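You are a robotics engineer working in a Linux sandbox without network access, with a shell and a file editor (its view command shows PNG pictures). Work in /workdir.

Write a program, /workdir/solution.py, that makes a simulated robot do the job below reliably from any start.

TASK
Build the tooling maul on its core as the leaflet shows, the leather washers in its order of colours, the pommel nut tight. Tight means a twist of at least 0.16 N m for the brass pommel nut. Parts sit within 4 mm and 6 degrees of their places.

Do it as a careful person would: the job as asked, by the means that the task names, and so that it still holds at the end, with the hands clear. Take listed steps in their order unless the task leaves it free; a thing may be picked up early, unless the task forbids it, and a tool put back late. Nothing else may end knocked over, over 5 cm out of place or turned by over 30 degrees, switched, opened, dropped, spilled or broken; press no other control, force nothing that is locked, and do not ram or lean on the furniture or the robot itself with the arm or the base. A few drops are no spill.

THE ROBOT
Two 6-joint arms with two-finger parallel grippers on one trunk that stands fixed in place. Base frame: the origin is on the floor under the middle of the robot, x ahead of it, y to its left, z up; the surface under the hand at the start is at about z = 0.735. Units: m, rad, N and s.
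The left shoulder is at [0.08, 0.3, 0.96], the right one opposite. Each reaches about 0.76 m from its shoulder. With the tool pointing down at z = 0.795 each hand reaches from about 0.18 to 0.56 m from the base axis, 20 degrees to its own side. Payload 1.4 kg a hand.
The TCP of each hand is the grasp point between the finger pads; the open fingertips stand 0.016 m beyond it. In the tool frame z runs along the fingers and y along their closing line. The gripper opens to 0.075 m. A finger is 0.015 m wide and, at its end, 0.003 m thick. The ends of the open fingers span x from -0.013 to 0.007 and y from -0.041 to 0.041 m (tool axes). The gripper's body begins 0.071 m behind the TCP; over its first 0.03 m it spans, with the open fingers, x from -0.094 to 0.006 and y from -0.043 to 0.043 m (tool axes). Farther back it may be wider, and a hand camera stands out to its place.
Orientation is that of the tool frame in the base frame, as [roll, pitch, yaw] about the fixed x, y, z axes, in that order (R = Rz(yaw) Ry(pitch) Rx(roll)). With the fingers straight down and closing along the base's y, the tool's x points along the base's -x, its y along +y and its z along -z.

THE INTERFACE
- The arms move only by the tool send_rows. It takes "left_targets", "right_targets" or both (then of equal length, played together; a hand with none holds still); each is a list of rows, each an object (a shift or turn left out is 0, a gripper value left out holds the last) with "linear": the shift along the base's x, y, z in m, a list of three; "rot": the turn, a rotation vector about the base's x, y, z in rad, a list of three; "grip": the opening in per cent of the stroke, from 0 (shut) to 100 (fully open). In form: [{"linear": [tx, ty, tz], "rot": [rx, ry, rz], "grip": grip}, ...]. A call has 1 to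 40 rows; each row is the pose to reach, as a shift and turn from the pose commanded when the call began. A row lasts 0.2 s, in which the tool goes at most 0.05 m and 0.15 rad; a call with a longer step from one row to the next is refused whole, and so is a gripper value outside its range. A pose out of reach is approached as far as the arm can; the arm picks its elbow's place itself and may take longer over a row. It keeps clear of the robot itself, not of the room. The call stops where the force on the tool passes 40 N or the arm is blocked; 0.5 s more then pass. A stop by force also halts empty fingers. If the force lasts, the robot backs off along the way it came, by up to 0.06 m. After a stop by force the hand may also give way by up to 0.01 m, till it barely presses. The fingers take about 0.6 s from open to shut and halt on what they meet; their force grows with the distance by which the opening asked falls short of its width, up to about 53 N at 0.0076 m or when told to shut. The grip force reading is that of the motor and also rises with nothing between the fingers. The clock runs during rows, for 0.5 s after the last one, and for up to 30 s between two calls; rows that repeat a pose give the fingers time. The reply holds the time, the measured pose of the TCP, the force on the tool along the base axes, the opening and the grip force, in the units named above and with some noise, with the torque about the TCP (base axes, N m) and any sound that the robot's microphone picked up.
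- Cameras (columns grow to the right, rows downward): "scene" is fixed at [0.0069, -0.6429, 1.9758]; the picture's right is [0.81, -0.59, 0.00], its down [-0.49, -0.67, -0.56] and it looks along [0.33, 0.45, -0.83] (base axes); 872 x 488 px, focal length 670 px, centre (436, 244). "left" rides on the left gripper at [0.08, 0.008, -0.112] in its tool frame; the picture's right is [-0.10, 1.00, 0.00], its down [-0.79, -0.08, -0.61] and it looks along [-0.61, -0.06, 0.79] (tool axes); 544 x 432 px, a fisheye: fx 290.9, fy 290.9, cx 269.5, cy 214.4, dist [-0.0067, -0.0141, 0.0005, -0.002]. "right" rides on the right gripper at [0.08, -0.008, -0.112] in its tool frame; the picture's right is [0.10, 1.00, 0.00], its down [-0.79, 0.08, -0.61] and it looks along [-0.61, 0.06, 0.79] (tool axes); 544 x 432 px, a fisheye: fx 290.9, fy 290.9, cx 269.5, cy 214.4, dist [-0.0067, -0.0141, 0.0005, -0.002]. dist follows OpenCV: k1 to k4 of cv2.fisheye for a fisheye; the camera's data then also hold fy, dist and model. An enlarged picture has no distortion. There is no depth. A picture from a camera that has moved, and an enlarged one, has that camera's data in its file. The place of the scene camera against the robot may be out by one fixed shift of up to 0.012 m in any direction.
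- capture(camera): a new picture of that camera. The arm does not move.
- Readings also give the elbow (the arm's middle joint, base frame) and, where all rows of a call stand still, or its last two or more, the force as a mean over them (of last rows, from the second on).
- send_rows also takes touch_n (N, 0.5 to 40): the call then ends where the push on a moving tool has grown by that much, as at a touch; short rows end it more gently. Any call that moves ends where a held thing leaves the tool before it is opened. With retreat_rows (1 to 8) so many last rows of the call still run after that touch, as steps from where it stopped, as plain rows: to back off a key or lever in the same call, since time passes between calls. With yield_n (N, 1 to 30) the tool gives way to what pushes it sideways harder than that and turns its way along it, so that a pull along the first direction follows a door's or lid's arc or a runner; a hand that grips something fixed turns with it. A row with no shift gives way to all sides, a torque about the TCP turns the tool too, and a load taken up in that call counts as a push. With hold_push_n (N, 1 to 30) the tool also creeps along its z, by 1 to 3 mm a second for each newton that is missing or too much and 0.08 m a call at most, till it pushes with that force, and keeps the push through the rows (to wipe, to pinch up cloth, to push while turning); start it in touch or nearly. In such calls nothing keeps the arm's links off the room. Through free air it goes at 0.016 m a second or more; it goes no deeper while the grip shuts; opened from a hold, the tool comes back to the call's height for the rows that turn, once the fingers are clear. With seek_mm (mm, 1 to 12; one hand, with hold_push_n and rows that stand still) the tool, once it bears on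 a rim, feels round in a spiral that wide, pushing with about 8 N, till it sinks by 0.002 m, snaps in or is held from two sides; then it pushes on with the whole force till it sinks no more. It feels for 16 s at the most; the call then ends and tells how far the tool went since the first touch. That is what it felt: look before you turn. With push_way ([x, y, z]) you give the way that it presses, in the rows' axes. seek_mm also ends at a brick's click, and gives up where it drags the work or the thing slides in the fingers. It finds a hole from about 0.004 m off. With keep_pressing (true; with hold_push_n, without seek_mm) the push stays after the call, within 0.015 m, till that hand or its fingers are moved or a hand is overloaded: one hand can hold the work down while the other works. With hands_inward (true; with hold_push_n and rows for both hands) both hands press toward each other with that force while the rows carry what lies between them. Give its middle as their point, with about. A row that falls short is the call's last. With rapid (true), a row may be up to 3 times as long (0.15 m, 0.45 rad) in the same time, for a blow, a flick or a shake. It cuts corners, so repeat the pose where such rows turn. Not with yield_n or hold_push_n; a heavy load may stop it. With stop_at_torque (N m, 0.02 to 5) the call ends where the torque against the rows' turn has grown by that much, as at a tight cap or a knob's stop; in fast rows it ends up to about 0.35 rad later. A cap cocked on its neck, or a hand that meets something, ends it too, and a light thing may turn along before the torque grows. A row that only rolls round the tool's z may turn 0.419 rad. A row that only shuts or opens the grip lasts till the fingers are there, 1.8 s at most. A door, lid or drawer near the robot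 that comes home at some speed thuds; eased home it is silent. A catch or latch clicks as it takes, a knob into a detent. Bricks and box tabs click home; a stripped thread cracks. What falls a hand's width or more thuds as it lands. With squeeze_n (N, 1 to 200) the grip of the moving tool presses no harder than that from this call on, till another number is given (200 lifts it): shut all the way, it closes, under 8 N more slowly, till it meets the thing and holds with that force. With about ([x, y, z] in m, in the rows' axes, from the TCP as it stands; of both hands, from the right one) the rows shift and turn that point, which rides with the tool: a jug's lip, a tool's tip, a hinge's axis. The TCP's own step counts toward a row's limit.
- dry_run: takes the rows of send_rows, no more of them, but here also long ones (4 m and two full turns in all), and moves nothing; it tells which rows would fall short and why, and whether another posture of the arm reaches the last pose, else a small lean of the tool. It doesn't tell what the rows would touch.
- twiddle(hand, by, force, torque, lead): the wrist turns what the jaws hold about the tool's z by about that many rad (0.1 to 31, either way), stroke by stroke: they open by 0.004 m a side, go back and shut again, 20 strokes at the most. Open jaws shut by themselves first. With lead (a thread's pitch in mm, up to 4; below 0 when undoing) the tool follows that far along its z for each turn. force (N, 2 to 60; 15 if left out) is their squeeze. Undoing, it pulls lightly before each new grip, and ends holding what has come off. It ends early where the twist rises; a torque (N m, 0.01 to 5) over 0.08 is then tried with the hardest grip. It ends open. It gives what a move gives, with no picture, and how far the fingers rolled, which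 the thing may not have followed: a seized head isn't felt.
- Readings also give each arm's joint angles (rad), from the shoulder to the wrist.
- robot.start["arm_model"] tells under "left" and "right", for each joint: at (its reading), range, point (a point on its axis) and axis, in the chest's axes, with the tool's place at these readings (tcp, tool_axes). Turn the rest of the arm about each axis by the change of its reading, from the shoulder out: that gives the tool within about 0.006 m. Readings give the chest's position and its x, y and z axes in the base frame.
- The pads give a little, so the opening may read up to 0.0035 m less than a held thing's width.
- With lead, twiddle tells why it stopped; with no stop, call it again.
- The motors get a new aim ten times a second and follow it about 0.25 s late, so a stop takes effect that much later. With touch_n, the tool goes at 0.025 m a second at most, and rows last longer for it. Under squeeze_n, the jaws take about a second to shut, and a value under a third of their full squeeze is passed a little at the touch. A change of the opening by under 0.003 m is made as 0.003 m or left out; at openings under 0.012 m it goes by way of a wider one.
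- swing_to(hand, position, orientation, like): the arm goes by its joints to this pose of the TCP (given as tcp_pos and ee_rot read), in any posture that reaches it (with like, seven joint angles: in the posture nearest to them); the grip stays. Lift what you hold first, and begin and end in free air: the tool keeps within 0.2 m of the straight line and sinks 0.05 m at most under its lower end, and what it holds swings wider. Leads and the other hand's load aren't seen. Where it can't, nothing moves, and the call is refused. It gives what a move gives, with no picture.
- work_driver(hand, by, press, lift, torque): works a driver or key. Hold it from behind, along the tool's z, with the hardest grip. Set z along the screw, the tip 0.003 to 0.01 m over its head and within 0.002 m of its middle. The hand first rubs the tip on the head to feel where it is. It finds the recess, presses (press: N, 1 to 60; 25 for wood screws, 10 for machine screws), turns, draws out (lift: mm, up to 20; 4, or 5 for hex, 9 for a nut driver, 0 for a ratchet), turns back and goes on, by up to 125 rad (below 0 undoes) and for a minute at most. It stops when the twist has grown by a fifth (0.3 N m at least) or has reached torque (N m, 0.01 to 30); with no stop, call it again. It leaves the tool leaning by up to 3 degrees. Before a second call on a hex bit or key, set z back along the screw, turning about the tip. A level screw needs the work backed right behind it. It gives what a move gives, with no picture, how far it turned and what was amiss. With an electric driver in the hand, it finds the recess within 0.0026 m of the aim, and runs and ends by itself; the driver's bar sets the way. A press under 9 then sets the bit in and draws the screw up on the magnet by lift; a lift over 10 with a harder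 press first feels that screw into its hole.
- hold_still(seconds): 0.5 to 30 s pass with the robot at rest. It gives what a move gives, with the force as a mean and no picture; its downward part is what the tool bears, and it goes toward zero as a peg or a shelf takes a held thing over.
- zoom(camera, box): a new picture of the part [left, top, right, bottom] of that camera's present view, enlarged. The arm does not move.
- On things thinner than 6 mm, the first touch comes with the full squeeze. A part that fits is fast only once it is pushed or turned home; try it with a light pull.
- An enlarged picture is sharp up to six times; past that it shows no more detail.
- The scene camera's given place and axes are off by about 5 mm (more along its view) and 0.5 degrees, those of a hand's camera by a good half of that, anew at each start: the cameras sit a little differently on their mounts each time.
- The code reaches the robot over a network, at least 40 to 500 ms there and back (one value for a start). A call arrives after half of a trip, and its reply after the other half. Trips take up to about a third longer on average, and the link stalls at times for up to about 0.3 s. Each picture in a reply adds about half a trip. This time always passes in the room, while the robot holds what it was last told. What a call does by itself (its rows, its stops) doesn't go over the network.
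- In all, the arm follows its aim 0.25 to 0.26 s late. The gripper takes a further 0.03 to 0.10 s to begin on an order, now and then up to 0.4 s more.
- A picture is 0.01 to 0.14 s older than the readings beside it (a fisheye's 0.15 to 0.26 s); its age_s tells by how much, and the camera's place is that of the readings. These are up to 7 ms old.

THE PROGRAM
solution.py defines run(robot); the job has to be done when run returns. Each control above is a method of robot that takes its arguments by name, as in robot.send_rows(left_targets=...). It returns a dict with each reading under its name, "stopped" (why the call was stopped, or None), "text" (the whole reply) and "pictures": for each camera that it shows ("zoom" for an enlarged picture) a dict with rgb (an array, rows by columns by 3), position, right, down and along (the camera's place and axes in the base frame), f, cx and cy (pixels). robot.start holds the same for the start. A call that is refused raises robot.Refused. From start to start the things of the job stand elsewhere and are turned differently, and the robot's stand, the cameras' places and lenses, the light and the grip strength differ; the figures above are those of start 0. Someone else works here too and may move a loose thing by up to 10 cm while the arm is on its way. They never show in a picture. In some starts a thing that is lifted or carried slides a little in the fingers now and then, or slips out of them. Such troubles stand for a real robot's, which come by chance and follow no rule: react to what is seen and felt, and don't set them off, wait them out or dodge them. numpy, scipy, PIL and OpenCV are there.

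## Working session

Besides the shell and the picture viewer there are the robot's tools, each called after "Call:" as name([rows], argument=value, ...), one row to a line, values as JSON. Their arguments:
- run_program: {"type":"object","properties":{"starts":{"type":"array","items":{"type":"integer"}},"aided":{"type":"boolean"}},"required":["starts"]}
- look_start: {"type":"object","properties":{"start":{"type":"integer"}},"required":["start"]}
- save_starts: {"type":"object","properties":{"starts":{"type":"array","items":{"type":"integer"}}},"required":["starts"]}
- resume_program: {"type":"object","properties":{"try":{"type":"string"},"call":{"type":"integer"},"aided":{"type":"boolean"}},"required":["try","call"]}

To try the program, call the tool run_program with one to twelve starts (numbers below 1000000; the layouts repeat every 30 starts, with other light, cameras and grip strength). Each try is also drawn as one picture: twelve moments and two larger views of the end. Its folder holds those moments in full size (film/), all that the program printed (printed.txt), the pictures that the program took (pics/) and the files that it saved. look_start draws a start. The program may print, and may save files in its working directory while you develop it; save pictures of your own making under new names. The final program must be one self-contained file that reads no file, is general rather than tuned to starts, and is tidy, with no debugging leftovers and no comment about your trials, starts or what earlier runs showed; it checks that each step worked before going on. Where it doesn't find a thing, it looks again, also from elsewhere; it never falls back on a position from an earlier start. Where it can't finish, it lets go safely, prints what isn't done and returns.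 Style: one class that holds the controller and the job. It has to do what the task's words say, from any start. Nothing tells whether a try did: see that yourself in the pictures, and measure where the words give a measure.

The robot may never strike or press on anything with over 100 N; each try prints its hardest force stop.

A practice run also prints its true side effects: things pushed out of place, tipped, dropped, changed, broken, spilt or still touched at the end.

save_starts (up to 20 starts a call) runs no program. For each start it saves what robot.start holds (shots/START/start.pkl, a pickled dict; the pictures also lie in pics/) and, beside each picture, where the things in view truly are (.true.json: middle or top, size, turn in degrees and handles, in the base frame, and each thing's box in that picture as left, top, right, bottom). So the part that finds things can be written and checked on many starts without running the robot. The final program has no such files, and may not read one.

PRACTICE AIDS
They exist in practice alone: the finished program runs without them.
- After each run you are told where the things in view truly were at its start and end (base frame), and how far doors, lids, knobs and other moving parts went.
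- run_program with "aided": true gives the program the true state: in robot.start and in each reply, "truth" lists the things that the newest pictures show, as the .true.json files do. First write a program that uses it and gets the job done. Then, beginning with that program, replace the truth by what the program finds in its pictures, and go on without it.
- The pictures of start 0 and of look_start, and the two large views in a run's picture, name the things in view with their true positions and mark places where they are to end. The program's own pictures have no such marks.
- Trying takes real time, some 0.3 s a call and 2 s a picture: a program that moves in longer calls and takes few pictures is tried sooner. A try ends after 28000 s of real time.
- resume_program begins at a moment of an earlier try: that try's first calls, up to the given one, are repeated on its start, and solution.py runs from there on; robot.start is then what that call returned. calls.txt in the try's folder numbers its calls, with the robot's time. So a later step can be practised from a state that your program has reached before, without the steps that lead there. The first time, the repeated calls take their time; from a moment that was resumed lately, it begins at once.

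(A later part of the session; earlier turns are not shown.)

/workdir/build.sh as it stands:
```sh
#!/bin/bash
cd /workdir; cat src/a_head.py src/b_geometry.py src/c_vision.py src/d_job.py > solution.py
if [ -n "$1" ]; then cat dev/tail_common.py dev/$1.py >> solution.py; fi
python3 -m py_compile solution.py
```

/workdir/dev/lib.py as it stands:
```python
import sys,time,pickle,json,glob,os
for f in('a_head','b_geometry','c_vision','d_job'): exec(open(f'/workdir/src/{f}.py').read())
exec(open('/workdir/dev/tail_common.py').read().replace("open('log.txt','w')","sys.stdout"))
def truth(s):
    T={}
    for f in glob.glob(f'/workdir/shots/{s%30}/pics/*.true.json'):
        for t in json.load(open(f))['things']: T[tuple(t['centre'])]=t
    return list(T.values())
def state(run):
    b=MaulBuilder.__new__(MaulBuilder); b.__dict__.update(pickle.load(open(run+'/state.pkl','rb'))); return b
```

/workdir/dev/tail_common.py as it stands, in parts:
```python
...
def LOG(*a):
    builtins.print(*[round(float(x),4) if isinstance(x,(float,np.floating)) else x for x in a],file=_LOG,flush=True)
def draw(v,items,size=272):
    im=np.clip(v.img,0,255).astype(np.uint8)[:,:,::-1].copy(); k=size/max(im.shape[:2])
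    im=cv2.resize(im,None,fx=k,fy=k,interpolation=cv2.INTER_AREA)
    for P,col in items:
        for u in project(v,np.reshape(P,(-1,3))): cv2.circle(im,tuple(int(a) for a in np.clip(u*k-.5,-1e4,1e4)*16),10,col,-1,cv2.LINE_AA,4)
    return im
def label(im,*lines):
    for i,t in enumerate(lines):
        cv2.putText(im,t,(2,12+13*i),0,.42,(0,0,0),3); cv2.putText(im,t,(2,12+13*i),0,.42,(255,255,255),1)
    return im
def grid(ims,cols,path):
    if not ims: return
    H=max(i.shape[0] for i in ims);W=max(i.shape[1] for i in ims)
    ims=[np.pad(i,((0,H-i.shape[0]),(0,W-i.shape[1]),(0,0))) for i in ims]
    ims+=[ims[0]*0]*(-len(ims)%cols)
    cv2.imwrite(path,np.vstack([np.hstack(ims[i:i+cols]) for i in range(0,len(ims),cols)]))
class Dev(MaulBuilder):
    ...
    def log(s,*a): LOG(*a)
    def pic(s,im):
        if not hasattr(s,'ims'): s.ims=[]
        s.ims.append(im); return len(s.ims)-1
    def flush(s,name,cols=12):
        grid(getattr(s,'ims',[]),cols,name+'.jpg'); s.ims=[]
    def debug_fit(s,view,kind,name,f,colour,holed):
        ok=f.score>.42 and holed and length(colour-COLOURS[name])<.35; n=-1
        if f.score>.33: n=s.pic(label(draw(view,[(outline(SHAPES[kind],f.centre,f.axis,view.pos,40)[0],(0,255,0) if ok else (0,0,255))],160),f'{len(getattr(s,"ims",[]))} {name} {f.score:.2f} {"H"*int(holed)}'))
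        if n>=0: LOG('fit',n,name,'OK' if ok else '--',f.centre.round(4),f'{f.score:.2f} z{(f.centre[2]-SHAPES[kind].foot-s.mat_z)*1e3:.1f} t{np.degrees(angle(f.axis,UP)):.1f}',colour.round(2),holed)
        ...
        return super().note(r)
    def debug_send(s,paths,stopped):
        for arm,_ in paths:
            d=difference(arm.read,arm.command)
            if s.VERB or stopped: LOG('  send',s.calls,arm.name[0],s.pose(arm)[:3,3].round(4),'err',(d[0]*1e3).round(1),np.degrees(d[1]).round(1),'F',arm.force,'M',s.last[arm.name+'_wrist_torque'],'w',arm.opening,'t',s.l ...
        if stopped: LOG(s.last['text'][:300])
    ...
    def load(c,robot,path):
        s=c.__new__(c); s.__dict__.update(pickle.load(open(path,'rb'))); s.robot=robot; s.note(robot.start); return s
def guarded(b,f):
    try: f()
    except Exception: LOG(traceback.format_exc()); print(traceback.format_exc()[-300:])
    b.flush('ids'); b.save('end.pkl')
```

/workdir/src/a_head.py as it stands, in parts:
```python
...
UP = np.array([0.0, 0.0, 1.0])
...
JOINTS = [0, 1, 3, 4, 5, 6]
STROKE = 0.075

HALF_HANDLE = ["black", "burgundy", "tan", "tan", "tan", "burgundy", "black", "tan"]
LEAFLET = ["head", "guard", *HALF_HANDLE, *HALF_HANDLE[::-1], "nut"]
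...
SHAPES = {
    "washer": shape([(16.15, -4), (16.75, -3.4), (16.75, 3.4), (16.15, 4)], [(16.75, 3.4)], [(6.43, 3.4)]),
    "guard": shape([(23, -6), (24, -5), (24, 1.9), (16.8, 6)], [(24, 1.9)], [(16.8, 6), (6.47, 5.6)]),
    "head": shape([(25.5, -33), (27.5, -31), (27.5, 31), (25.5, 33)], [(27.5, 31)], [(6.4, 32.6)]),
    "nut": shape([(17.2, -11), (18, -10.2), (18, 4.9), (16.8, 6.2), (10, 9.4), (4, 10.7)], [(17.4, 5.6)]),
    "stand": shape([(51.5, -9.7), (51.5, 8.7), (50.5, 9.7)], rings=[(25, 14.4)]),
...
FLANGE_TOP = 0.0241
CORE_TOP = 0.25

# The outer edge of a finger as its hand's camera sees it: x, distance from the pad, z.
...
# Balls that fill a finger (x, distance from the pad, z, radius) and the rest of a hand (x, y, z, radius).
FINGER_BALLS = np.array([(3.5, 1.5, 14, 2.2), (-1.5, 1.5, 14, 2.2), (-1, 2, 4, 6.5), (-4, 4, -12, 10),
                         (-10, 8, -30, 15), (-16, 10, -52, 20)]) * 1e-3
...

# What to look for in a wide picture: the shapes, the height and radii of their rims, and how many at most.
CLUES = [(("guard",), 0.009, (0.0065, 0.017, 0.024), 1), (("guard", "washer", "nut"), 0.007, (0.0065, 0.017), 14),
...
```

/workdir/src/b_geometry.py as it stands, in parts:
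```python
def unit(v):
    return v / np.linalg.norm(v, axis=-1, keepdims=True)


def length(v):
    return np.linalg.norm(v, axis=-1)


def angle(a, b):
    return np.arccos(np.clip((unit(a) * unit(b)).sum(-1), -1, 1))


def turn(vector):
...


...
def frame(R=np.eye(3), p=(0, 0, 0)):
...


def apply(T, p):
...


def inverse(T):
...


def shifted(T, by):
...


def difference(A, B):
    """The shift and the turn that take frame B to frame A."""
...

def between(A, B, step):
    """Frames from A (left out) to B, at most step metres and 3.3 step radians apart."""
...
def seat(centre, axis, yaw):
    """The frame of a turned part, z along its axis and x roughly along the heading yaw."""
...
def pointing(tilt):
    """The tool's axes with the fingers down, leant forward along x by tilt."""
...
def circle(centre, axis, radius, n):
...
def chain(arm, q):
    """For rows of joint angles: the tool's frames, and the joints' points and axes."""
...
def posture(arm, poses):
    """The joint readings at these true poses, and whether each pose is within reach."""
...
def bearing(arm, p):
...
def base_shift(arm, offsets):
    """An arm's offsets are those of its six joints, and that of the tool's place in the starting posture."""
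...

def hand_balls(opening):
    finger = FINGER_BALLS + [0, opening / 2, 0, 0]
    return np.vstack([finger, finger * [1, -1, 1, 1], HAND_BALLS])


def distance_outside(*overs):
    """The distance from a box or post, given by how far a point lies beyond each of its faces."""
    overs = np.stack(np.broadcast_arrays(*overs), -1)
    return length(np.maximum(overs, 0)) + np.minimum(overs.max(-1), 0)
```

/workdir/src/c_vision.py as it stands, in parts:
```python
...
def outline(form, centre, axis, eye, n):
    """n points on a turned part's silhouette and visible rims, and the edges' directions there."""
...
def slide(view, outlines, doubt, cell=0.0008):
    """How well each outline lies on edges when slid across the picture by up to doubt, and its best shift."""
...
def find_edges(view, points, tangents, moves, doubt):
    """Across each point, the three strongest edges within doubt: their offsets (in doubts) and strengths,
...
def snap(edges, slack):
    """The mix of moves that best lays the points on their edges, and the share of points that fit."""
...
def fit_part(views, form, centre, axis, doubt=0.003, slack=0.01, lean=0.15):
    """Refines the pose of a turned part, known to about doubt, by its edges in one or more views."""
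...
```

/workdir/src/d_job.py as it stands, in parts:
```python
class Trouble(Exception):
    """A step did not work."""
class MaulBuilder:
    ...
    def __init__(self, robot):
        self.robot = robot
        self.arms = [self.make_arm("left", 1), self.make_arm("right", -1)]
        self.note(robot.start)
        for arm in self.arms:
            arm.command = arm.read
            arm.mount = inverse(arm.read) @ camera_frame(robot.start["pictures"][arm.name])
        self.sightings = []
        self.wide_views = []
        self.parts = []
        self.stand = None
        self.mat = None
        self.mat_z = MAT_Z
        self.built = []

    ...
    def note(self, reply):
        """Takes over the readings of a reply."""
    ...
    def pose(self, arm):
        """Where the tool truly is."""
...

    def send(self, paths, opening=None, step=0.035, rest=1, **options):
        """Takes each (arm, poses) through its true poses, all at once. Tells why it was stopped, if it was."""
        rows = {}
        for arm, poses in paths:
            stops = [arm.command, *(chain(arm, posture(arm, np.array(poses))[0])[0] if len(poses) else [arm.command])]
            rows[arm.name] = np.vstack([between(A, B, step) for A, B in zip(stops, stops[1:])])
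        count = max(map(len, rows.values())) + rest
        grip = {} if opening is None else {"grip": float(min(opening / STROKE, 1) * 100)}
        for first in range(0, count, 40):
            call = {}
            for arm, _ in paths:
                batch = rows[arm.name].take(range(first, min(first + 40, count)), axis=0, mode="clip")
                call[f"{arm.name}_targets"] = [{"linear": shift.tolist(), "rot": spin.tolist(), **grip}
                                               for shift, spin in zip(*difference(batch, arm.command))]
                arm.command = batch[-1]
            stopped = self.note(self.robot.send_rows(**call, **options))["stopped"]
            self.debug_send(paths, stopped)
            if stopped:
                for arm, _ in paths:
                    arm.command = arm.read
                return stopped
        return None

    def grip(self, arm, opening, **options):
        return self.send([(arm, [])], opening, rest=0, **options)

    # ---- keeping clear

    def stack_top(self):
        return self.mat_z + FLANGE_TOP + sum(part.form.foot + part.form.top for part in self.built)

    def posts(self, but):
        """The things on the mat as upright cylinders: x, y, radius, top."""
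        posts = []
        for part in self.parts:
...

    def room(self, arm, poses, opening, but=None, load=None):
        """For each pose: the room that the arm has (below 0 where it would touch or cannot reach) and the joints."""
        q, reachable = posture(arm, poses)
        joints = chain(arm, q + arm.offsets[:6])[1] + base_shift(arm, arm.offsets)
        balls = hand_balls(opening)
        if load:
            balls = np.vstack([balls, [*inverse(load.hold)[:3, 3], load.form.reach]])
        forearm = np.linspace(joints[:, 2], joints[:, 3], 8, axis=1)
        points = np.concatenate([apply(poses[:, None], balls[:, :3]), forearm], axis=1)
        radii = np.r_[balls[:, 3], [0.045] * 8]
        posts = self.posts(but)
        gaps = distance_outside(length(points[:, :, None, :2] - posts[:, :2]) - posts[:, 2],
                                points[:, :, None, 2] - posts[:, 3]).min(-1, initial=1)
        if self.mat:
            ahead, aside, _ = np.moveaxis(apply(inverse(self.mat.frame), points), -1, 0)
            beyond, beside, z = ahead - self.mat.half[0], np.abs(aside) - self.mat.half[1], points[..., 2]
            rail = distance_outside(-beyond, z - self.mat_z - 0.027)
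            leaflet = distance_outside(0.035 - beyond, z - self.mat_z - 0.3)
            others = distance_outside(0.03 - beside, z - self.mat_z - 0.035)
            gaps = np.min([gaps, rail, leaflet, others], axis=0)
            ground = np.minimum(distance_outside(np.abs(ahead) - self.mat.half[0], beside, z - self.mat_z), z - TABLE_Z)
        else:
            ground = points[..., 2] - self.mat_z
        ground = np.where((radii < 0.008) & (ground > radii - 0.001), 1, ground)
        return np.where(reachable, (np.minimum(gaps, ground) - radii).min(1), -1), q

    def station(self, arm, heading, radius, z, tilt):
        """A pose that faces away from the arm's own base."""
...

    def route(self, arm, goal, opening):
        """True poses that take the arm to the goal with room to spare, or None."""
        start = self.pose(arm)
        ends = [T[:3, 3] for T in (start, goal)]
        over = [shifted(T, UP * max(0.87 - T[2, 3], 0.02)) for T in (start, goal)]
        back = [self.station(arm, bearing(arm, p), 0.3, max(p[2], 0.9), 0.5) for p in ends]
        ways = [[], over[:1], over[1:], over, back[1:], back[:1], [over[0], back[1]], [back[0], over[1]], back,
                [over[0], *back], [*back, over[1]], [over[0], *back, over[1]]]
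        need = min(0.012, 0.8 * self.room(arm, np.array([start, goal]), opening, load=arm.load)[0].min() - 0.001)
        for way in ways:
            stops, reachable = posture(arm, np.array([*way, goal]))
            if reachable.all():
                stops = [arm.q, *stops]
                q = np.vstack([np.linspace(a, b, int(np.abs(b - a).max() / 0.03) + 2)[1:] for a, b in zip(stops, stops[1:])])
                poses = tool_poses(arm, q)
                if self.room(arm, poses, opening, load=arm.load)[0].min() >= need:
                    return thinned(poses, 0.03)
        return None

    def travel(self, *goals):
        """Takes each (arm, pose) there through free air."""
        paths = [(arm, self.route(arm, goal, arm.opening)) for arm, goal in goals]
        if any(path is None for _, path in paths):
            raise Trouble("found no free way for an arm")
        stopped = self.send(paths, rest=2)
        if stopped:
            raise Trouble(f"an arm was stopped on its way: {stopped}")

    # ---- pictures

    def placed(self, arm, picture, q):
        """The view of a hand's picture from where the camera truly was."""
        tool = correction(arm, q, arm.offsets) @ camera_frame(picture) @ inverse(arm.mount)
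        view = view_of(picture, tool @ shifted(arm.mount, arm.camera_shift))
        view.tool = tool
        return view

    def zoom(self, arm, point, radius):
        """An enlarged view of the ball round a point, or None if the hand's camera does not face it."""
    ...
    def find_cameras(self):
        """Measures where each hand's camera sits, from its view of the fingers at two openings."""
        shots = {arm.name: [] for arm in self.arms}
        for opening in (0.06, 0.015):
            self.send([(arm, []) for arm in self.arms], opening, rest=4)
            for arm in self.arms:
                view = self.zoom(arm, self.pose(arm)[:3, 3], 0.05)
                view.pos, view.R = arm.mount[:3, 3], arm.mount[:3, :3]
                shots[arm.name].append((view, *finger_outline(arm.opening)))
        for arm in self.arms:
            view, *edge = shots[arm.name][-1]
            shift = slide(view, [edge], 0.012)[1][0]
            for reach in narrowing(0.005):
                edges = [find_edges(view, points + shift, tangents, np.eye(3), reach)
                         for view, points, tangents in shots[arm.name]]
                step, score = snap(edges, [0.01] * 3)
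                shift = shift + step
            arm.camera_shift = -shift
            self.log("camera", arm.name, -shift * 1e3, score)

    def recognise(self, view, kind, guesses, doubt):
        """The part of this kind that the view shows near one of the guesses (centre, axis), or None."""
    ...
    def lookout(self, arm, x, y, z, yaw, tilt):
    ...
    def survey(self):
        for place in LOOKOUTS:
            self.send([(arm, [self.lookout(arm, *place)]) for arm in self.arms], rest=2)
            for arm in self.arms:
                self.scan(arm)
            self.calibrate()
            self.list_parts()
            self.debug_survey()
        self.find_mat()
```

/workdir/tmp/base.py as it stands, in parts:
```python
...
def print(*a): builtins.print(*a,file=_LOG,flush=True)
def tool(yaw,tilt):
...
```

View /workdir/tmp/z.png

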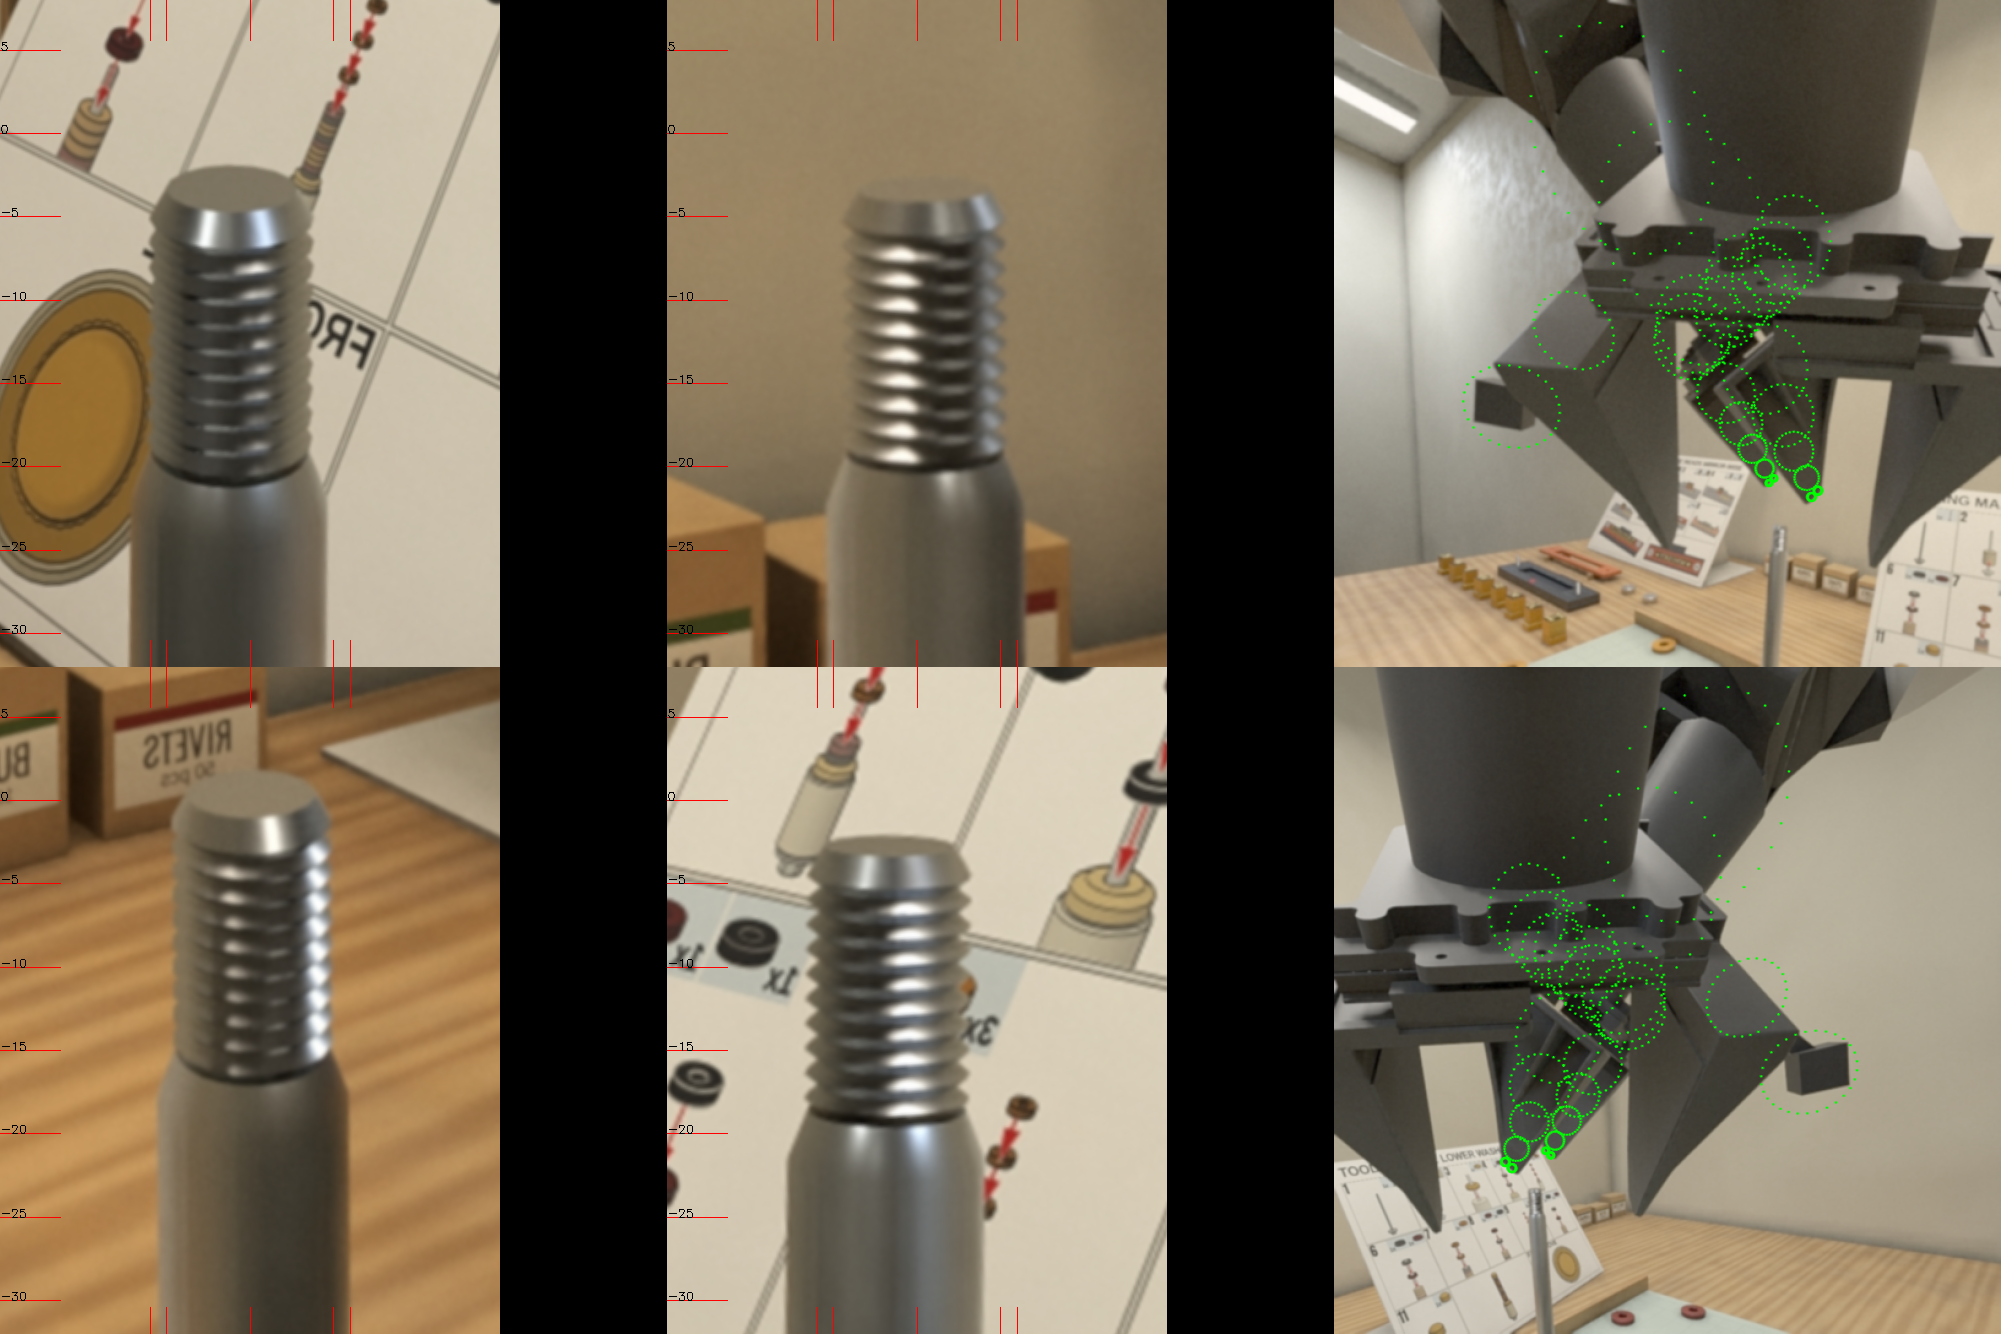

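```bash
cd /workdir
tail -14 runs/012_start6/calls.txt | cut -c1-110; cat > dev/t_hand.py <<'E'
def run(robot):
    b=Dev.load(robot,'/workdir/runs/012_start6/state.pkl')
    def job():
        L,R=b.arms; V=[]
        b.send([(a,[]) for a in b.arms],.075)
        b.travel((R,b.lookout(R,.3,.17,.9,-1.35,1.1)),(L,b.lookout(L,.33,.3,.9,0,0)))
        for yaw,tilt,w in((0,0,.075),(-.8,0,.075),(-1.57,0,.075),(1.57,0,.075),(1.57,0,.03),(-1.,1.2,.075)):
            b.send([(L,[b.lookout(L,.33,.3 if tilt==0 else .2,.88 if tilt==0 else .95,yaw,tilt)])],w,rest=3)
            V.append(b.zoom(R,apply(b.pose(L),[-.02,0,-.09]),.15)); V[-1].W=b.pose(L); V[-1].w=w
        pickle.dump(V,open('hand.pkl','wb'))
    guarded(b,job)
E
./build.sh t_hand
```

```text
228 78.5 s zoom
229 78.9 s zoom
230 79.2 s zoom
231 81.4 s send_rows
232 85.2 s send_rows
233 87.3 s send_rows
234 87.4 s zoom
235 87.6 s zoom
236 87.8 s zoom
237 89.9 s send_rows
238 92.0 s send_rows
239 92.1 s zoom
240 92.3 s zoom
241 92.5 s zoom
```

Call:
resume_program(try="012_start6", call=230)

```text
start 6: the program ran to its end; ended at 109 s after 14 calls; force stops 0; side effects: none; picture: runs/013_start6/film.png
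truly, at the start (base frame, m): cream maul head middle [0.476, 0.082, 0.777], turned -59.0 degrees; brass guard middle [0.624, -0.181, 0.75], turned 149.0 degrees; black leather washer middle [0.351, -0.134, 0.748], turned -22.0 degrees; burgundy leather washer middle [0.573, -0.381, 0.748], turned 137.0 degrees; tan leather washer middle [0.489, 0.32, 0.748], turned 23.0 degrees; tan leather washer middle [0.548, -0.242, 0.748], turned 158.0 degrees; tan leather washer middle [0.478, -0.123, 0.748], turned -13.0 degrees; burgundy leather washer middle [0.34, -0.289, 0.748], turned -103.0 degrees; black leather washer middle [0.582, -0.086, 0.748], turned 132.0 degrees; tan leather washer middle [0.578, -0.028, 0.748], turned 66.0 degrees; tan leather washer middle [0.48, 0.225, 0.748], turned 163.0 degrees; black leather washer middle [0.363, -0.228, 0.748], turned -142.0 degrees; burgundy leather washer middle [0.637, -0.303, 0.748], turned 179.0 degrees; tan leather washer middle [0.647, 0.232, 0.748], turned 178.0 degrees; tan leather washer middle [0.518, -0.319, 0.748], turned 60.0 degrees; tan leather washer middle [0.353, 0.168, 0.748], turned -48.0 degrees
truly, at the end (base frame, m): cream maul head middle [0.476, 0.082, 0.777], turned -59.0 degrees; brass guard middle [0.624, -0.181, 0.75], turned 149.0 degrees; black leather washer middle [0.351, -0.134, 0.748], turned -22.0 degrees; burgundy leather washer middle [0.573, -0.381, 0.748], turned 137.0 degrees; tan leather washer middle [0.489, 0.32, 0.748], turned 23.0 degrees; tan leather washer middle [0.548, -0.242, 0.748], turned 158.0 degrees; tan leather washer middle [0.478, -0.123, 0.748], turned -13.0 degrees; burgundy leather washer middle [0.34, -0.289, 0.748], turned -103.0 degrees; black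 leather washer middle [0.582, -0.086, 0.748], turned 132.0 degrees; tan leather washer middle [0.578, -0.028, 0.748], turned 66.0 degrees; tan leather washer middle [0.48, 0.225, 0.748], turned 163.0 degrees; black leather washer middle [0.363, -0.228, 0.748], turned -142.0 degrees; burgundy leather washer middle [0.637, -0.303, 0.748], turned 179.0 degrees; tan leather washer middle [0.647, 0.232, 0.748], turned 178.0 degrees; tan leather washer middle [0.518, -0.319, 0.748], turned 60.0 degrees; tan leather washer middle [0.353, 0.168, 0.748], turned -48.0 degrees
```

```bash
cd /workdir; cut -c1-150 runs/013_start6/log.txt | tail; cat > tmp/v.py <<'E'
exec(open('/workdir/dev/lib.py').read())
V=pickle.load(open('runs/013_start6/hand.pkl','rb'))
ims=[]
for i,v in enumerate(V):
    B=hand_balls(v.w); P=np.vstack([circle(apply(v.W,b[:3]),unit(v.pos-apply(v.W,b[:3])),b[3],24) for b in B])
    v.img=255*(v.img/255)**.55
    ims.append(draw(v,[(P,(0,255,0))],640)[::-1,::-1]); print(apply(inverse(v.W),v.pos))
grid(ims,3,'tmp/z.png')
E
python3 tmp/v.py
```

```text
  send 231 l [0.4482 0.3585 0.8794] err [-1.6 -1.4 -0.8] [ 0.   0.2 -0.2] F [3.4 0.1 0.7] M [0.0, 0.02, -0.01] w 0.0749 t 80.7 
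  send 231 r [ 0.4493 -0.3599  0.8812] err [-0.8  0.1  1.2] [ 0.2 -0.   0.1] F [0.1 0.2 0.6] M [0.0, -0.01, -0.03] w 0.0745 t 80.7 
  send 232 r [ 0.3005 -0.1713  0.8991] err [ 0.5 -1.3 -0.9] [-0.2  0.3 -0.4] F [-2.3  2.1  0. ] M [-0.04, 0.01, -0.06] w 0.0745 t 86.2 
  send 232 l [0.3314 0.3008 0.8996] err [ 1.4  0.8 -0.4] [ 0.3 -0.1  0.4] F [3.2 0.3 0.9] M [0.07, -0.04, 0.04] w 0.0749 t 86.2 
  send 233 l [0.33   0.3008 0.8807] err [-0.1  0.8  0.7] [ 0.2 -0.   0.4] F [-1.3  0.9  1.2] M [0.0, 0.07, 0.01] w 0.0749 t 87.6 
  send 235 l [0.3304 0.2999 0.8797] err [ 0.4 -0.  -0.3] [0.2 0.  0.4] F [-0.3  1.1 -0.6] M [0.0, 0.01, 0.01] w 0.0749 t 90.4 
  send 237 l [0.3304 0.3004 0.8801] err [0.4 0.4 0.1] [ 0.2 -0.   0.5] F [-3.1  1.2 -0.7] M [0.0, 0.02, 0.01] w 0.0749 t 93.2 
  send 239 l [0.3298 0.2997 0.8796] err [-0.2 -0.3 -0.4] [-0.   0.3 -0.3] F [-0.7 -0.1 -1.8] M [-0.01, -0.02, 0.01] w 0.0749 t 100.3 
  send 241 l [0.3297 0.3    0.8797] err [-0.3  0.  -0.3] [-0.2  0.2 -0. ] F [ 0.3 -0.2 -1.5] M [-0.02, -0.02, -0.01] w 0.0297 t 102.1 
  send 243 l [0.3302 0.2002 0.9497] err [ 0.2  0.2 -0.3] [0.1 0.2 0.5] F [-1.5 -2.3 -0.5] M [0.03, -0.02, 0.03] w 0.0749 t 108.3 
[ 0.0544 -0.6077 -0.0006]
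[-0.3972 -0.462  -0.0012]
[-0.6071 -0.0557 -0.0003]
[0.6071 0.0462 0.0012]
[0.6072 0.0485 0.0026]
[-0.0786 -0.3193  0.396 ]
```

View /workdir/tmp/z.png

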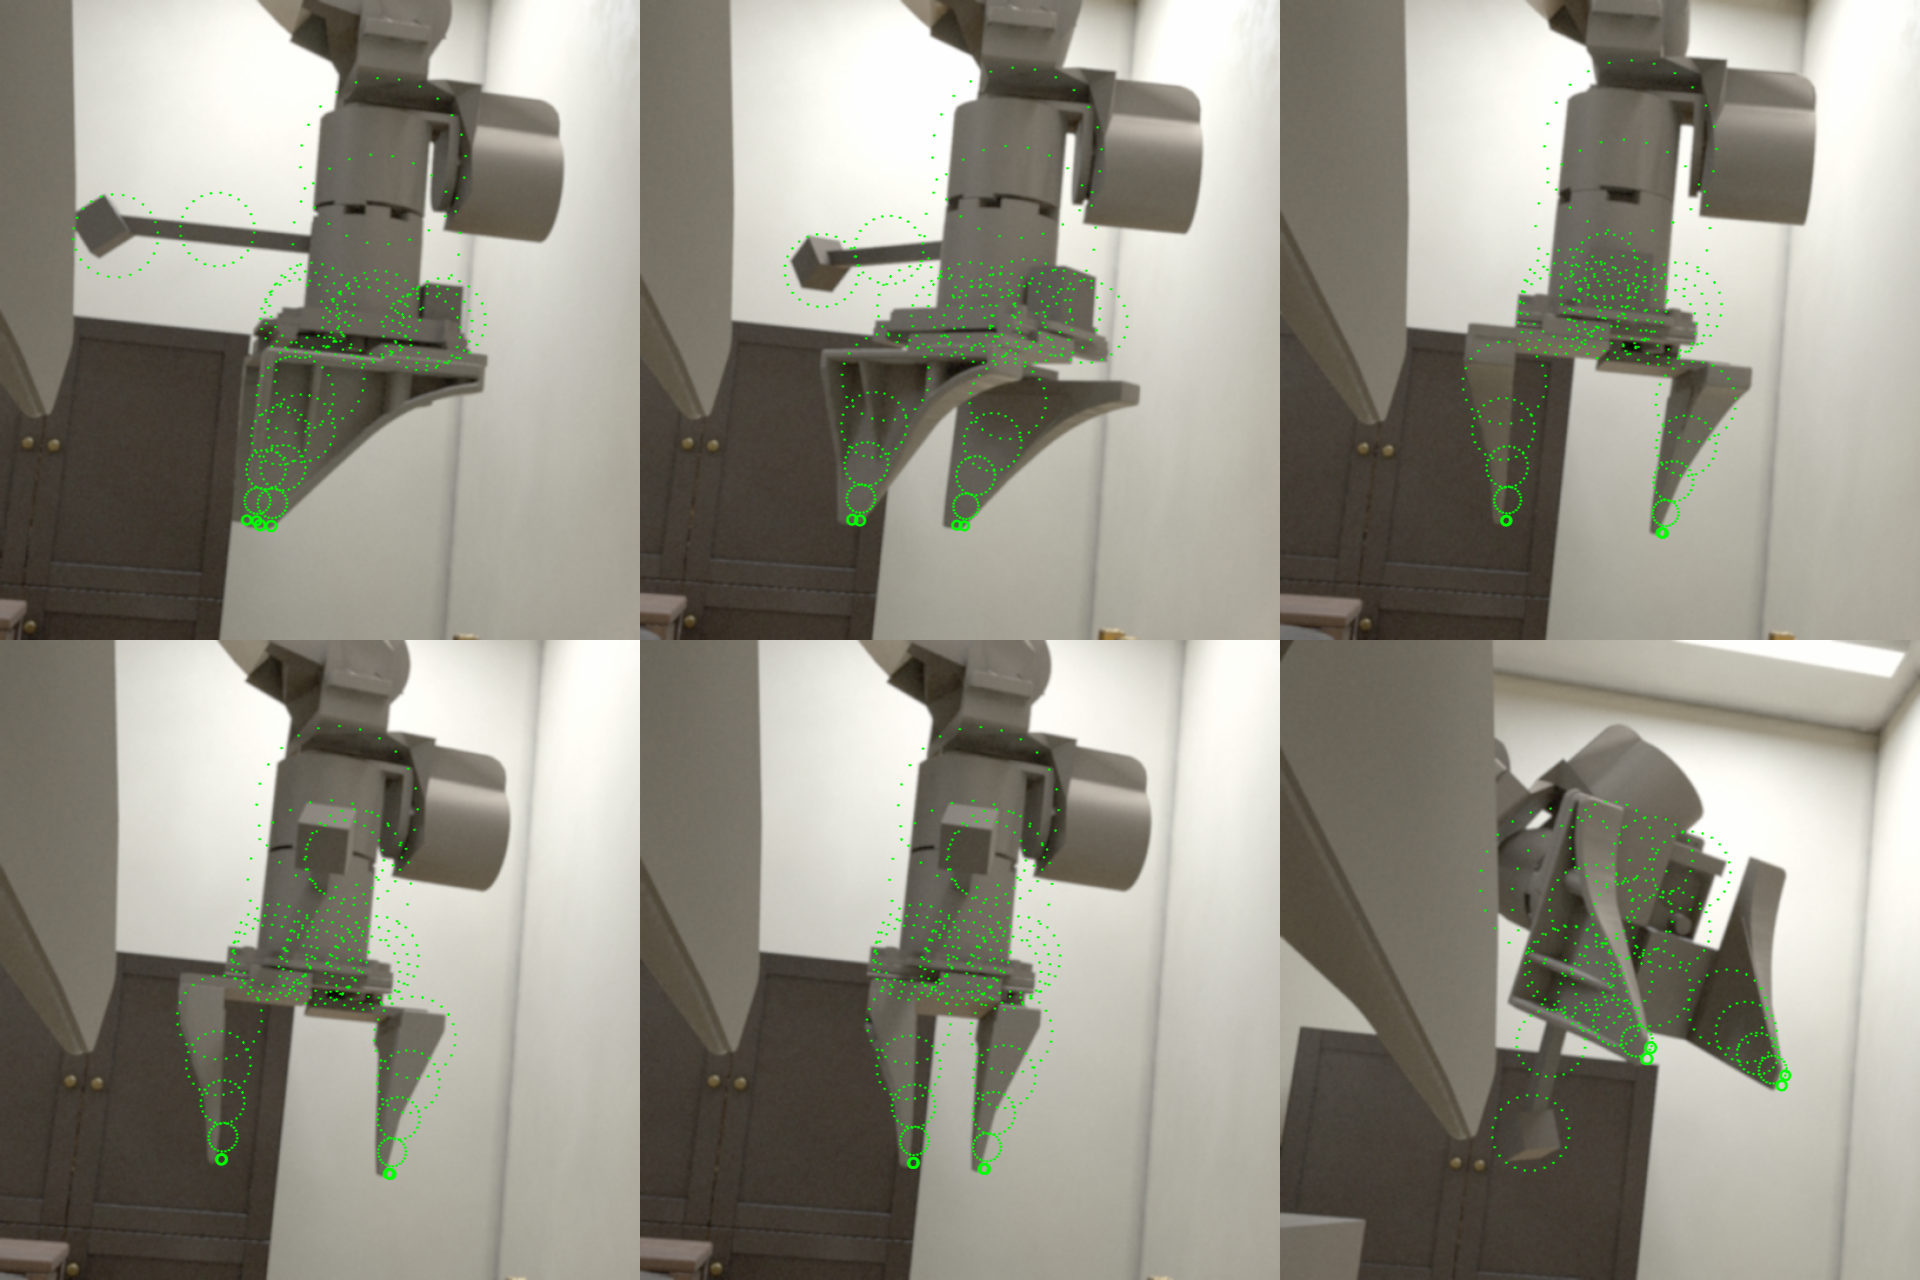

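```bash
cd /workdir; python3 - <<'E'
p='/workdir/src/a_head.py'; s=open(p).read()
i=s.index('FINGER_BALLS'); j=s.index('# What to look for')
s=s[:i]+'''FINGER_BALLS = np.array([(3.5, 1.5, 14, 2.2), (-1.5, 1.5, 14, 2.2), (-1, 2, 4, 6.5), (-3, 4, -12, 10), (-16, 2, -8, 8),
                         (-7, 8, -30, 14), (-32, 4, -26, 11), (-10, 12, -54, 17), (-48, 7, -48, 17),
                         (-72, 8, -57, 14), (-90, 8, -60, 12)]) * 1e-3
HAND_BALLS = np.array([*((x, y, -86, 20) for x in (-76, -44, -12) for y in (-25, 0, 25)), (-44, 0, -125, 36),
                       (-44, 0, -170, 36), (5, 0, -118, 9), (30, 0, -118, 9), (55, 0, -118, 9), (87, 0, -119, 19)]) * 1e-3
PALM = 0.066

# Per kind of part: the point of the pads (x, z) that goes on its axis, and that point's height over its foot;
# the tool's best tilt, the squeeze (N) and the room beside it between the open fingers.
GRIPS = {"washer": Rec(pad=(0.0035, 0.014), height=0.003, tilt=0.78, squeeze=20, spare=0.007),
         "guard": Rec(pad=(0.0035, 0.014), height=0.003, tilt=0.78, squeeze=35, spare=0.007),
         "nut": Rec(pad=(0.002, 0.011), height=0.008, tilt=0.85, squeeze=25, spare=0.007),
         "head": Rec(pad=(-0.002, 0.005), height=0.045, tilt=1.1, squeeze=45, spare=0.01)}

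'''+s[j:]
s=s.replace("CORE_TOP = 0.25\n","CORE_TOP = 0.2475\nCORE_RADII = np.array([(-20, 6), (-17, 4.8), (-2, 4.8), (0, 3.8)]).T * 1e-3  # by height from the tip\n")
open(p,'w').write(s)

p='/workdir/src/b_geometry.py'; s=open(p).read()
i=s.index('def hand_balls'); j=s.index('def distance_outside')
s=s[:i]+'''def arm_balls(arm, q, opening):
    """For rows of joint readings, the centres of balls that fill the arm and what it holds; and their radii."""
    finger = FINGER_BALLS + [0, opening / 2, 0, 0]
    balls = [finger, finger * [1, -1, 1, 1], HAND_BALLS]
    if arm.load:
        balls.append([*inverse(arm.load.hold)[:3, 3], arm.load.form.reach])
    balls = np.vstack(balls)
    tools, joints, axes = chain(arm, q + arm.offsets[:6])
    forearm = np.linspace(joints[:, 2], joints[:, 3], 8, axis=1)
    motor = joints[:, 4:5] + 0.03 * axes[:, 4:5]
    centres = np.concatenate([apply(tools[:, None], balls[:, :3]), forearm, motor], axis=1)
    return centres + base_shift(arm, arm.offsets), np.r_[balls[:, 3], [0.042] * 9]


def planned_hold(kind, tilts):
    """The tool's frames in the frame of a part that it holds at these tilts."""
    grip, R = GRIPS[kind], pointing(tilts)
    return frame(R, UP * (grip.height - SHAPES[kind].foot) - R @ [grip.pad[0], 0, grip.pad[1]])


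def hold_of(part, tool):
    """The tool's frame in that frame of a part whose y lies along the fingers' closing line."""
    hold = inverse(seat(part.centre, part.axis, 0.0)) @ tool
    return frame(turn(UP * np.arctan2(hold[0, 1], hold[1, 1]))) @ hold


'''+s[j:]
open(p,'w').write(s)

p='/workdir/src/d_job.py'; s=open(p).read()
i=s.index('    def send(self'); j=s.index('    # ---- keeping clear')
s=s[:i]+'''    def other(self, arm):
        return self.arms[arm is self.arms[0]]

    def send(self, arm, poses, opening=None, step=0.035, rest=1, **options):
        """Takes the arm through these true poses. Tells why it was stopped, if it was."""
        stops = [arm.command, *(chain(arm, posture(arm, np.array(poses))[0])[0] if len(poses) else [arm.command])]
        rows = np.vstack([between(A, B, step) for A, B in zip(stops, stops[1:])] + [stops[-1:]] * rest)
        grip = {} if opening is None else {"grip": float(min(opening / STROKE, 1) * 100)}
        for first in range(0, len(rows), 40):
            batch = rows[first:first + 40]
            targets = [{"linear": shift.tolist(), "rot": spin.tolist(), **grip}
                       for shift, spin in zip(*difference(batch, arm.command))]
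            stopped = self.note(self.robot.send_rows(**{f"{arm.name}_targets": targets}, **options))["stopped"]
            arm.command = arm.read if stopped else batch[-1]
            self.debug_send(arm, stopped)
            if stopped:
                return stopped
        return None

    def grip(self, arm, opening, **options):
        self.send(arm, [], opening, rest=0, **options)

    def settle(self, arm, goal, tolerance, step=0.015):
        """Brings the tool to a pose close by, aiming past it where friction holds the arm back.

        Returns how far the aim lies beyond the tool."""
        bias = np.zeros(3)
        for _ in range(4):
            self.send(arm, [shifted(goal, bias)], step=step)
            miss, lead = difference(goal, self.pose(arm))[0], bias
            if length(miss) < tolerance or length(bias + miss) > 0.008:
                break
            bias = bias + miss
        return lead + miss

'''+s[j:]
i=s.index('    def room(self'); j=s.index('        posts = self.posts(but)')
s=s[:i]+'''    def room(self, arm, poses, opening, but=None):
        """For each pose, the room that the arm has there: below 0 where it would touch or cannot reach."""
        q, reachable = posture(arm, poses)
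        points, radii = arm_balls(arm, q, opening)
        other = self.other(arm)
        its_points, its_radii = arm_balls(other, other.q[None], other.opening)
'''+s[j:]
s=s.replace('''        if self.mat:
            ahead''','''        gaps = np.minimum(gaps, (length(points[:, :, None] - its_points) - its_radii - 0.01).min(-1))
        if self.mat:
            ahead''')
s=s.replace("(np.minimum(gaps, ground) - radii).min(1), -1), q","(np.minimum(gaps, ground) - radii).min(1), -1)")
s=s.replace("def route(self, arm, goal, opening):","def route(self, arm, goal):").replace("opening, load=arm.load)[0].min()","arm.opening).min()")
i=s.index('    def travel(self'); j=s.index('    # ---- pictures')
s=s[:i]+'''    def travel(self, arm, goal):
        """Takes the arm to a pose through free air."""
        path = self.route(arm, goal)
        if path is None:
            raise Trouble(f"found no free way for the {arm.name} arm")
        stopped = self.send(arm, path[1:])
        if stopped:
            raise Trouble(f"the {arm.name} arm was stopped on its way: {stopped}")

    def park(self, arm):
        goal = self.station(arm, 0.2 * arm.side, 0.28, 0.93, 0.4)
        if length(difference(goal, self.pose(arm))[0]) > 0.02:
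            self.travel(arm, goal)

'''+s[j:]
s=s.replace('''            self.send([(arm, []) for arm in self.arms], opening, rest=4)
            for arm in self.arms:
''','''            for arm in self.arms:
                self.send(arm, [], opening, rest=4)
''')
s=s.replace('''            self.send([(arm, [self.lookout(arm, *place)]) for arm in self.arms], rest=2)
            for arm in self.arms:
''','''            for arm in self.arms:
                self.send(arm, [self.lookout(arm, *place)], rest=2)
''')
s+='''    # ---- picking up

    def core(self, height):
        """The point of the core's axis at this height over its tip."""
        return np.r_[self.stand.centre[:2], self.mat_z + CORE_TOP + height]

    def over_core(self, arm, form, holds):
        """The tool's poses that hold a part clear over the core's tip, with the arm facing it."""
        return seat(self.core(form.reach + 0.012), UP, bearing(arm, self.core(0))) @ holds

    def plan_grasp(self, part):
        """The best arm, yaw and tilt for taking a part, preferring those with which it can go straight on the core."""
        grip, plans = GRIPS[part.kind], []
        tilts, turns = np.radians(np.arange(0, 71, 5)), np.radians(np.arange(-90, 91, 10))
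        holds = planned_hold(part.kind, tilts)
        for arm in self.arms:
            usable = posture(arm, shifted(self.over_core(arm, part.form, holds), UP * 0.01))[1]
            yaws = bearing(arm, part.centre) + turns
            grasps = (seat(part.centre, part.axis, yaws)[:, None] @ holds).reshape(-1, 4, 4)
            room = self.room(arm, grasps, 2 * (part.form.radius + grip.spare), but=part)
            for lift in (0.02, HOVER):
                fine = np.flatnonzero(room > 0)
                if len(fine):
                    above = shifted(grasps[fine], part.axis * lift)
                    room[fine] = np.minimum(room[fine], self.room(arm, above, 2 * (part.form.radius + grip.spare), but=part))
            for i in np.flatnonzero(room > 0):
                y, t = divmod(i, len(tilts))
                cost = (abs(tilts[t] - grip.tilt) * 2 + turns[y] ** 2 + 0.003 / (room[i] + 0.001) + 10 * (not usable[t])
                        + length((part.centre - arm.points[0])[:2]))
                plans.append(Rec(cost=cost, arm=arm, yaw=yaws[y], hold=holds[t], usable=usable[t], room=room[i], tilt=tilts[t]))
        return min(plans, key=lambda plan: plan.cost, default=None)

    def look_again(self, arm, part, doubt):
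        """Corrects a part's pose by a close look. Tells whether it was there."""
        view = self.zoom(arm, part.centre, part.form.reach + doubt)
        seen = view and self.recognise(view, part.kind, [(part.centre, part.axis)], doubt)
        if not seen or seen.name != part.name:
            return False
        self.log("again", part.name, (seen.centre - part.centre) * 1e3, np.degrees(angle(seen.axis, part.axis)), seen.score)
        part.centre, part.axis = seen.centre, seen.axis
        part.hold = hold_of(part, view.tool)
        return True

    def carried(self, arm):
        """Sets the held part's pose from that of the tool."""
        part = arm.load
        where = self.pose(arm) @ inverse(part.hold)
        part.centre, part.axis = where[:3, 3], where[:3, 2]
        return part

    def pick(self, part, plan):
        arm, grip = plan.arm, GRIPS[part.kind]
        self.log("pick", part.name, part.centre, arm.name, np.degrees([plan.yaw - bearing(arm, part.centre), plan.tilt]), plan.room, plan.usable)
        self.park(self.other(arm))
        self.grip(arm, 2 * (part.form.radius + grip.spare))
        self.travel(arm, shifted(seat(part.centre, part.axis, plan.yaw) @ plan.hold, part.axis * HOVER))
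        if not self.look_again(arm, part, 0.012):
            raise Trouble(f"the {part.name} is no longer where it was")
        self.settle(arm, seat(part.centre, part.axis, plan.yaw) @ plan.hold, 0.001)
        self.look_again(arm, part, 0.004)
        self.log("hold error", (difference(part.hold, plan.hold)[0] * 1e3), np.degrees(difference(part.hold, plan.hold)[1]))
        self.grip(arm, 0, squeeze_n=grip.squeeze)
        if abs(arm.opening - 2 * part.form.radius + 0.001) > 0.004:
            raise Trouble(f"the fingers missed the {part.name}")
        self.parts.remove(part)
        arm.load = part
        self.send(arm, [shifted(self.pose(arm), UP * HOVER)], step=0.015)
        if not self.look_again(arm, self.carried(arm), 0.006):
            raise Trouble(f"the {part.name} slipped")
        self.log("hold error", (difference(part.hold, plan.hold)[0] * 1e3), np.degrees(difference(part.hold, plan.hold)[1]))

    # ---- putting on the core

    def watch_core(self, arm, z):
        """Puts a hand where its camera has a side view of the core at this height."""
        out = self.core(0) - arm.points[0]
        self.grip(arm, STROKE)
        self.travel(arm, self.station(arm, bearing(arm, self.core(0)), length(out[:2]) - 0.17, z + 0.01, 0.85))

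    def centred_on_core(self, view):
        """Shifts a view sideways so that the core shows in its known place."""
        side = unit(np.cross(UP, self.core(0) - view.pos))
        heights = np.linspace(max(self.stack_top() - self.core(0)[2] + 0.003, -0.04), -0.004, 24)
        radii = np.interp(heights, *CORE_RADII)[:, None]
        axis = self.core(0) + heights[:, None] * UP
        points, tangents = np.vstack([axis - radii * side, axis + radii * side]), np.tile(UP, (48, 1))
        shift = slide(view, [(points, tangents)], 0.005, 0.0004)[1][0] @ side
        for reach in (0.001, 0.0006):
            step, score = snap([find_edges(view, points + shift * side, tangents, [side], reach)], [0.01])
            shift += step[0]
        self.debug_core(view, points + shift * side, shift, score)
        if score > 0.15:
            view.pos -= shift * side
        return view

    def sight_over_core(self, arm):
        """Measures the held part against the core, with the cameras of both hands."""
        part = self.carried(arm)
        low, high = self.core(-0.03), part.centre + part.form.top * UP
        radius = max(length(high - low) / 2, part.form.radius) + 0.008
        views = [self.centred_on_core(self.zoom(hand, (low + high) / 2, radius)) for hand in (arm, self.other(arm))]
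        fit = fit_part(views, part.form, part.centre, part.axis, 0.004)
        self.debug_views(views, part, fit)
        part.centre, part.axis = fit.centre, fit.axis
        part.hold = hold_of(part, self.pose(arm))
        return fit.score

    def line_up(self, arm, yaw):
        """Brings the held part upright over the core's tip. Returns how far the aim lies beyond the tool."""
        part = arm.load
        centre = self.core(part.form.foot + 0.008)
        for _ in range(4):
            lead = self.settle(arm, seat(centre, UP, yaw) @ part.hold, 0.0007)
            self.sight_over_core(arm)
            miss = (part.centre - part.form.foot * part.axis - centre)[:2]
            self.log("line up", miss * 1e3, np.degrees(angle(part.axis, UP)), lead * 1e3)
            if length(miss) < 0.001 and angle(part.axis, UP) < 0.025:
                return lead
        raise Trouble(f"could not line the {part.name} up with the core")

    def thread(self, arm):
        part = arm.load
        yaw = bearing(arm, self.core(0))
        self.travel(arm, self.over_core(arm, part.form, part.hold))
        self.watch_core(self.other(arm), self.core(0)[2])
        self.line_up(arm, yaw)

        def at(z):
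            return seat(np.r_[self.core(0)[:2], z], UP, yaw) @ part.hold

        tip = self.core(0)[2]
        self.send(arm, [at(tip + part.form.foot - 0.007)], step=0.005)
        self.log("entered", (self.carried(arm).centre - self.core(part.form.foot)) * 1e3)
        self.sight_over_core(arm)
        seat_z = self.stack_top() + part.form.foot
        back, ahead = part.hold[:3, :3].T @ UP, inverse(part.hold)[:3, 3]
        headroom = (ahead[2] + PALM - 0.008) / -back[2]
        lowest = seat_z + 0.001 if (ahead + headroom * back)[0] < -0.115 else max(seat_z + 0.001, tip - headroom)
        self.log("lowest", lowest, seat_z, headroom)
        self.send(arm, [at(lowest)], step=0.01, touch_n=12)
        self.log("lowered", (self.carried(arm).centre - np.r_[self.core(0)[:2], lowest]) * 1e3)
        self.grip(arm, 2 * part.form.radius + 0.016)
        arm.load = None
        part.centre, part.axis = np.r_[self.core(0)[:2], seat_z], UP
        self.built.append(part)
        away = shifted(self.pose(arm), turn(UP * yaw) @ [-0.07, 0, 0.015])
        self.send(arm, [away], step=0.02)
        self.look_again(arm, part, 0.004)
'''
s=s.replace("self.parts.remove(part)","self.parts = [other for other in self.parts if other is not part]")
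open(p,'w').write(s)
p='/workdir/src/a_head.py'; s=open(p).read()
s=s.replace("STROKE = 0.075\n","STROKE = 0.075\nHOVER = 0.045\n")
open(p,'w').write(s)
p='/workdir/dev/tail_common.py'; s=open(p).read()
s=s.replace('''    def debug_send(s,paths,stopped):
        for arm,_ in paths:''','''    def debug_core(s,view,P,shift,score):
        view.dbg=P-shift*unit(np.cross(UP,s.core(0)-view.pos))*(score>.15); LOG('core',round(shift*1e3,2),round(score,2))
    def debug_views(s,views,part,f):
        for v in views: n=s.pic(label(draw(v,[(outline(part.form,f.centre,f.axis,v.pos,60)[0],(0,255,0)),(v.dbg[::2],(255,0,255))],320)[::-1,::-1].copy(),f'{len(getattr(s,"ims",[]))} {part.name} {f.score:.2f}'))
        LOG('views',n,part.name,((f.centre-part.centre)*1e3).round(1),np.degrees(angle(f.axis,part.axis)).round(1),round(f.score,2))
    def debug_send(s,arm,stopped):
        if 1:''')
s=s.replace("],160),f'","],getattr(s,'SZ',160)),f'").replace("b.flush('ids');","b.flush('ids',1920//getattr(b,'SZ',160));")
open(p,'w').write(s)
E
cat > dev/t_pick.py <<'E'
def run(robot):
    b=Dev.load(robot,'/workdir/runs/012_start6/state.pkl'); b.SZ=320
    def job():
        for name in LEAFLET[:4]:
            plans=[(b.plan_grasp(p),p) for p in b.parts if p.name==name]
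            plan,part=min([x for x in plans if x[0]],key=lambda x:x[0].cost)
            b.pick(part,plan); b.thread(plan.arm); LOG('cpu',time.process_time())
    guarded(b,job)
E
./build.sh t_pick
```

```text
(no output)
```

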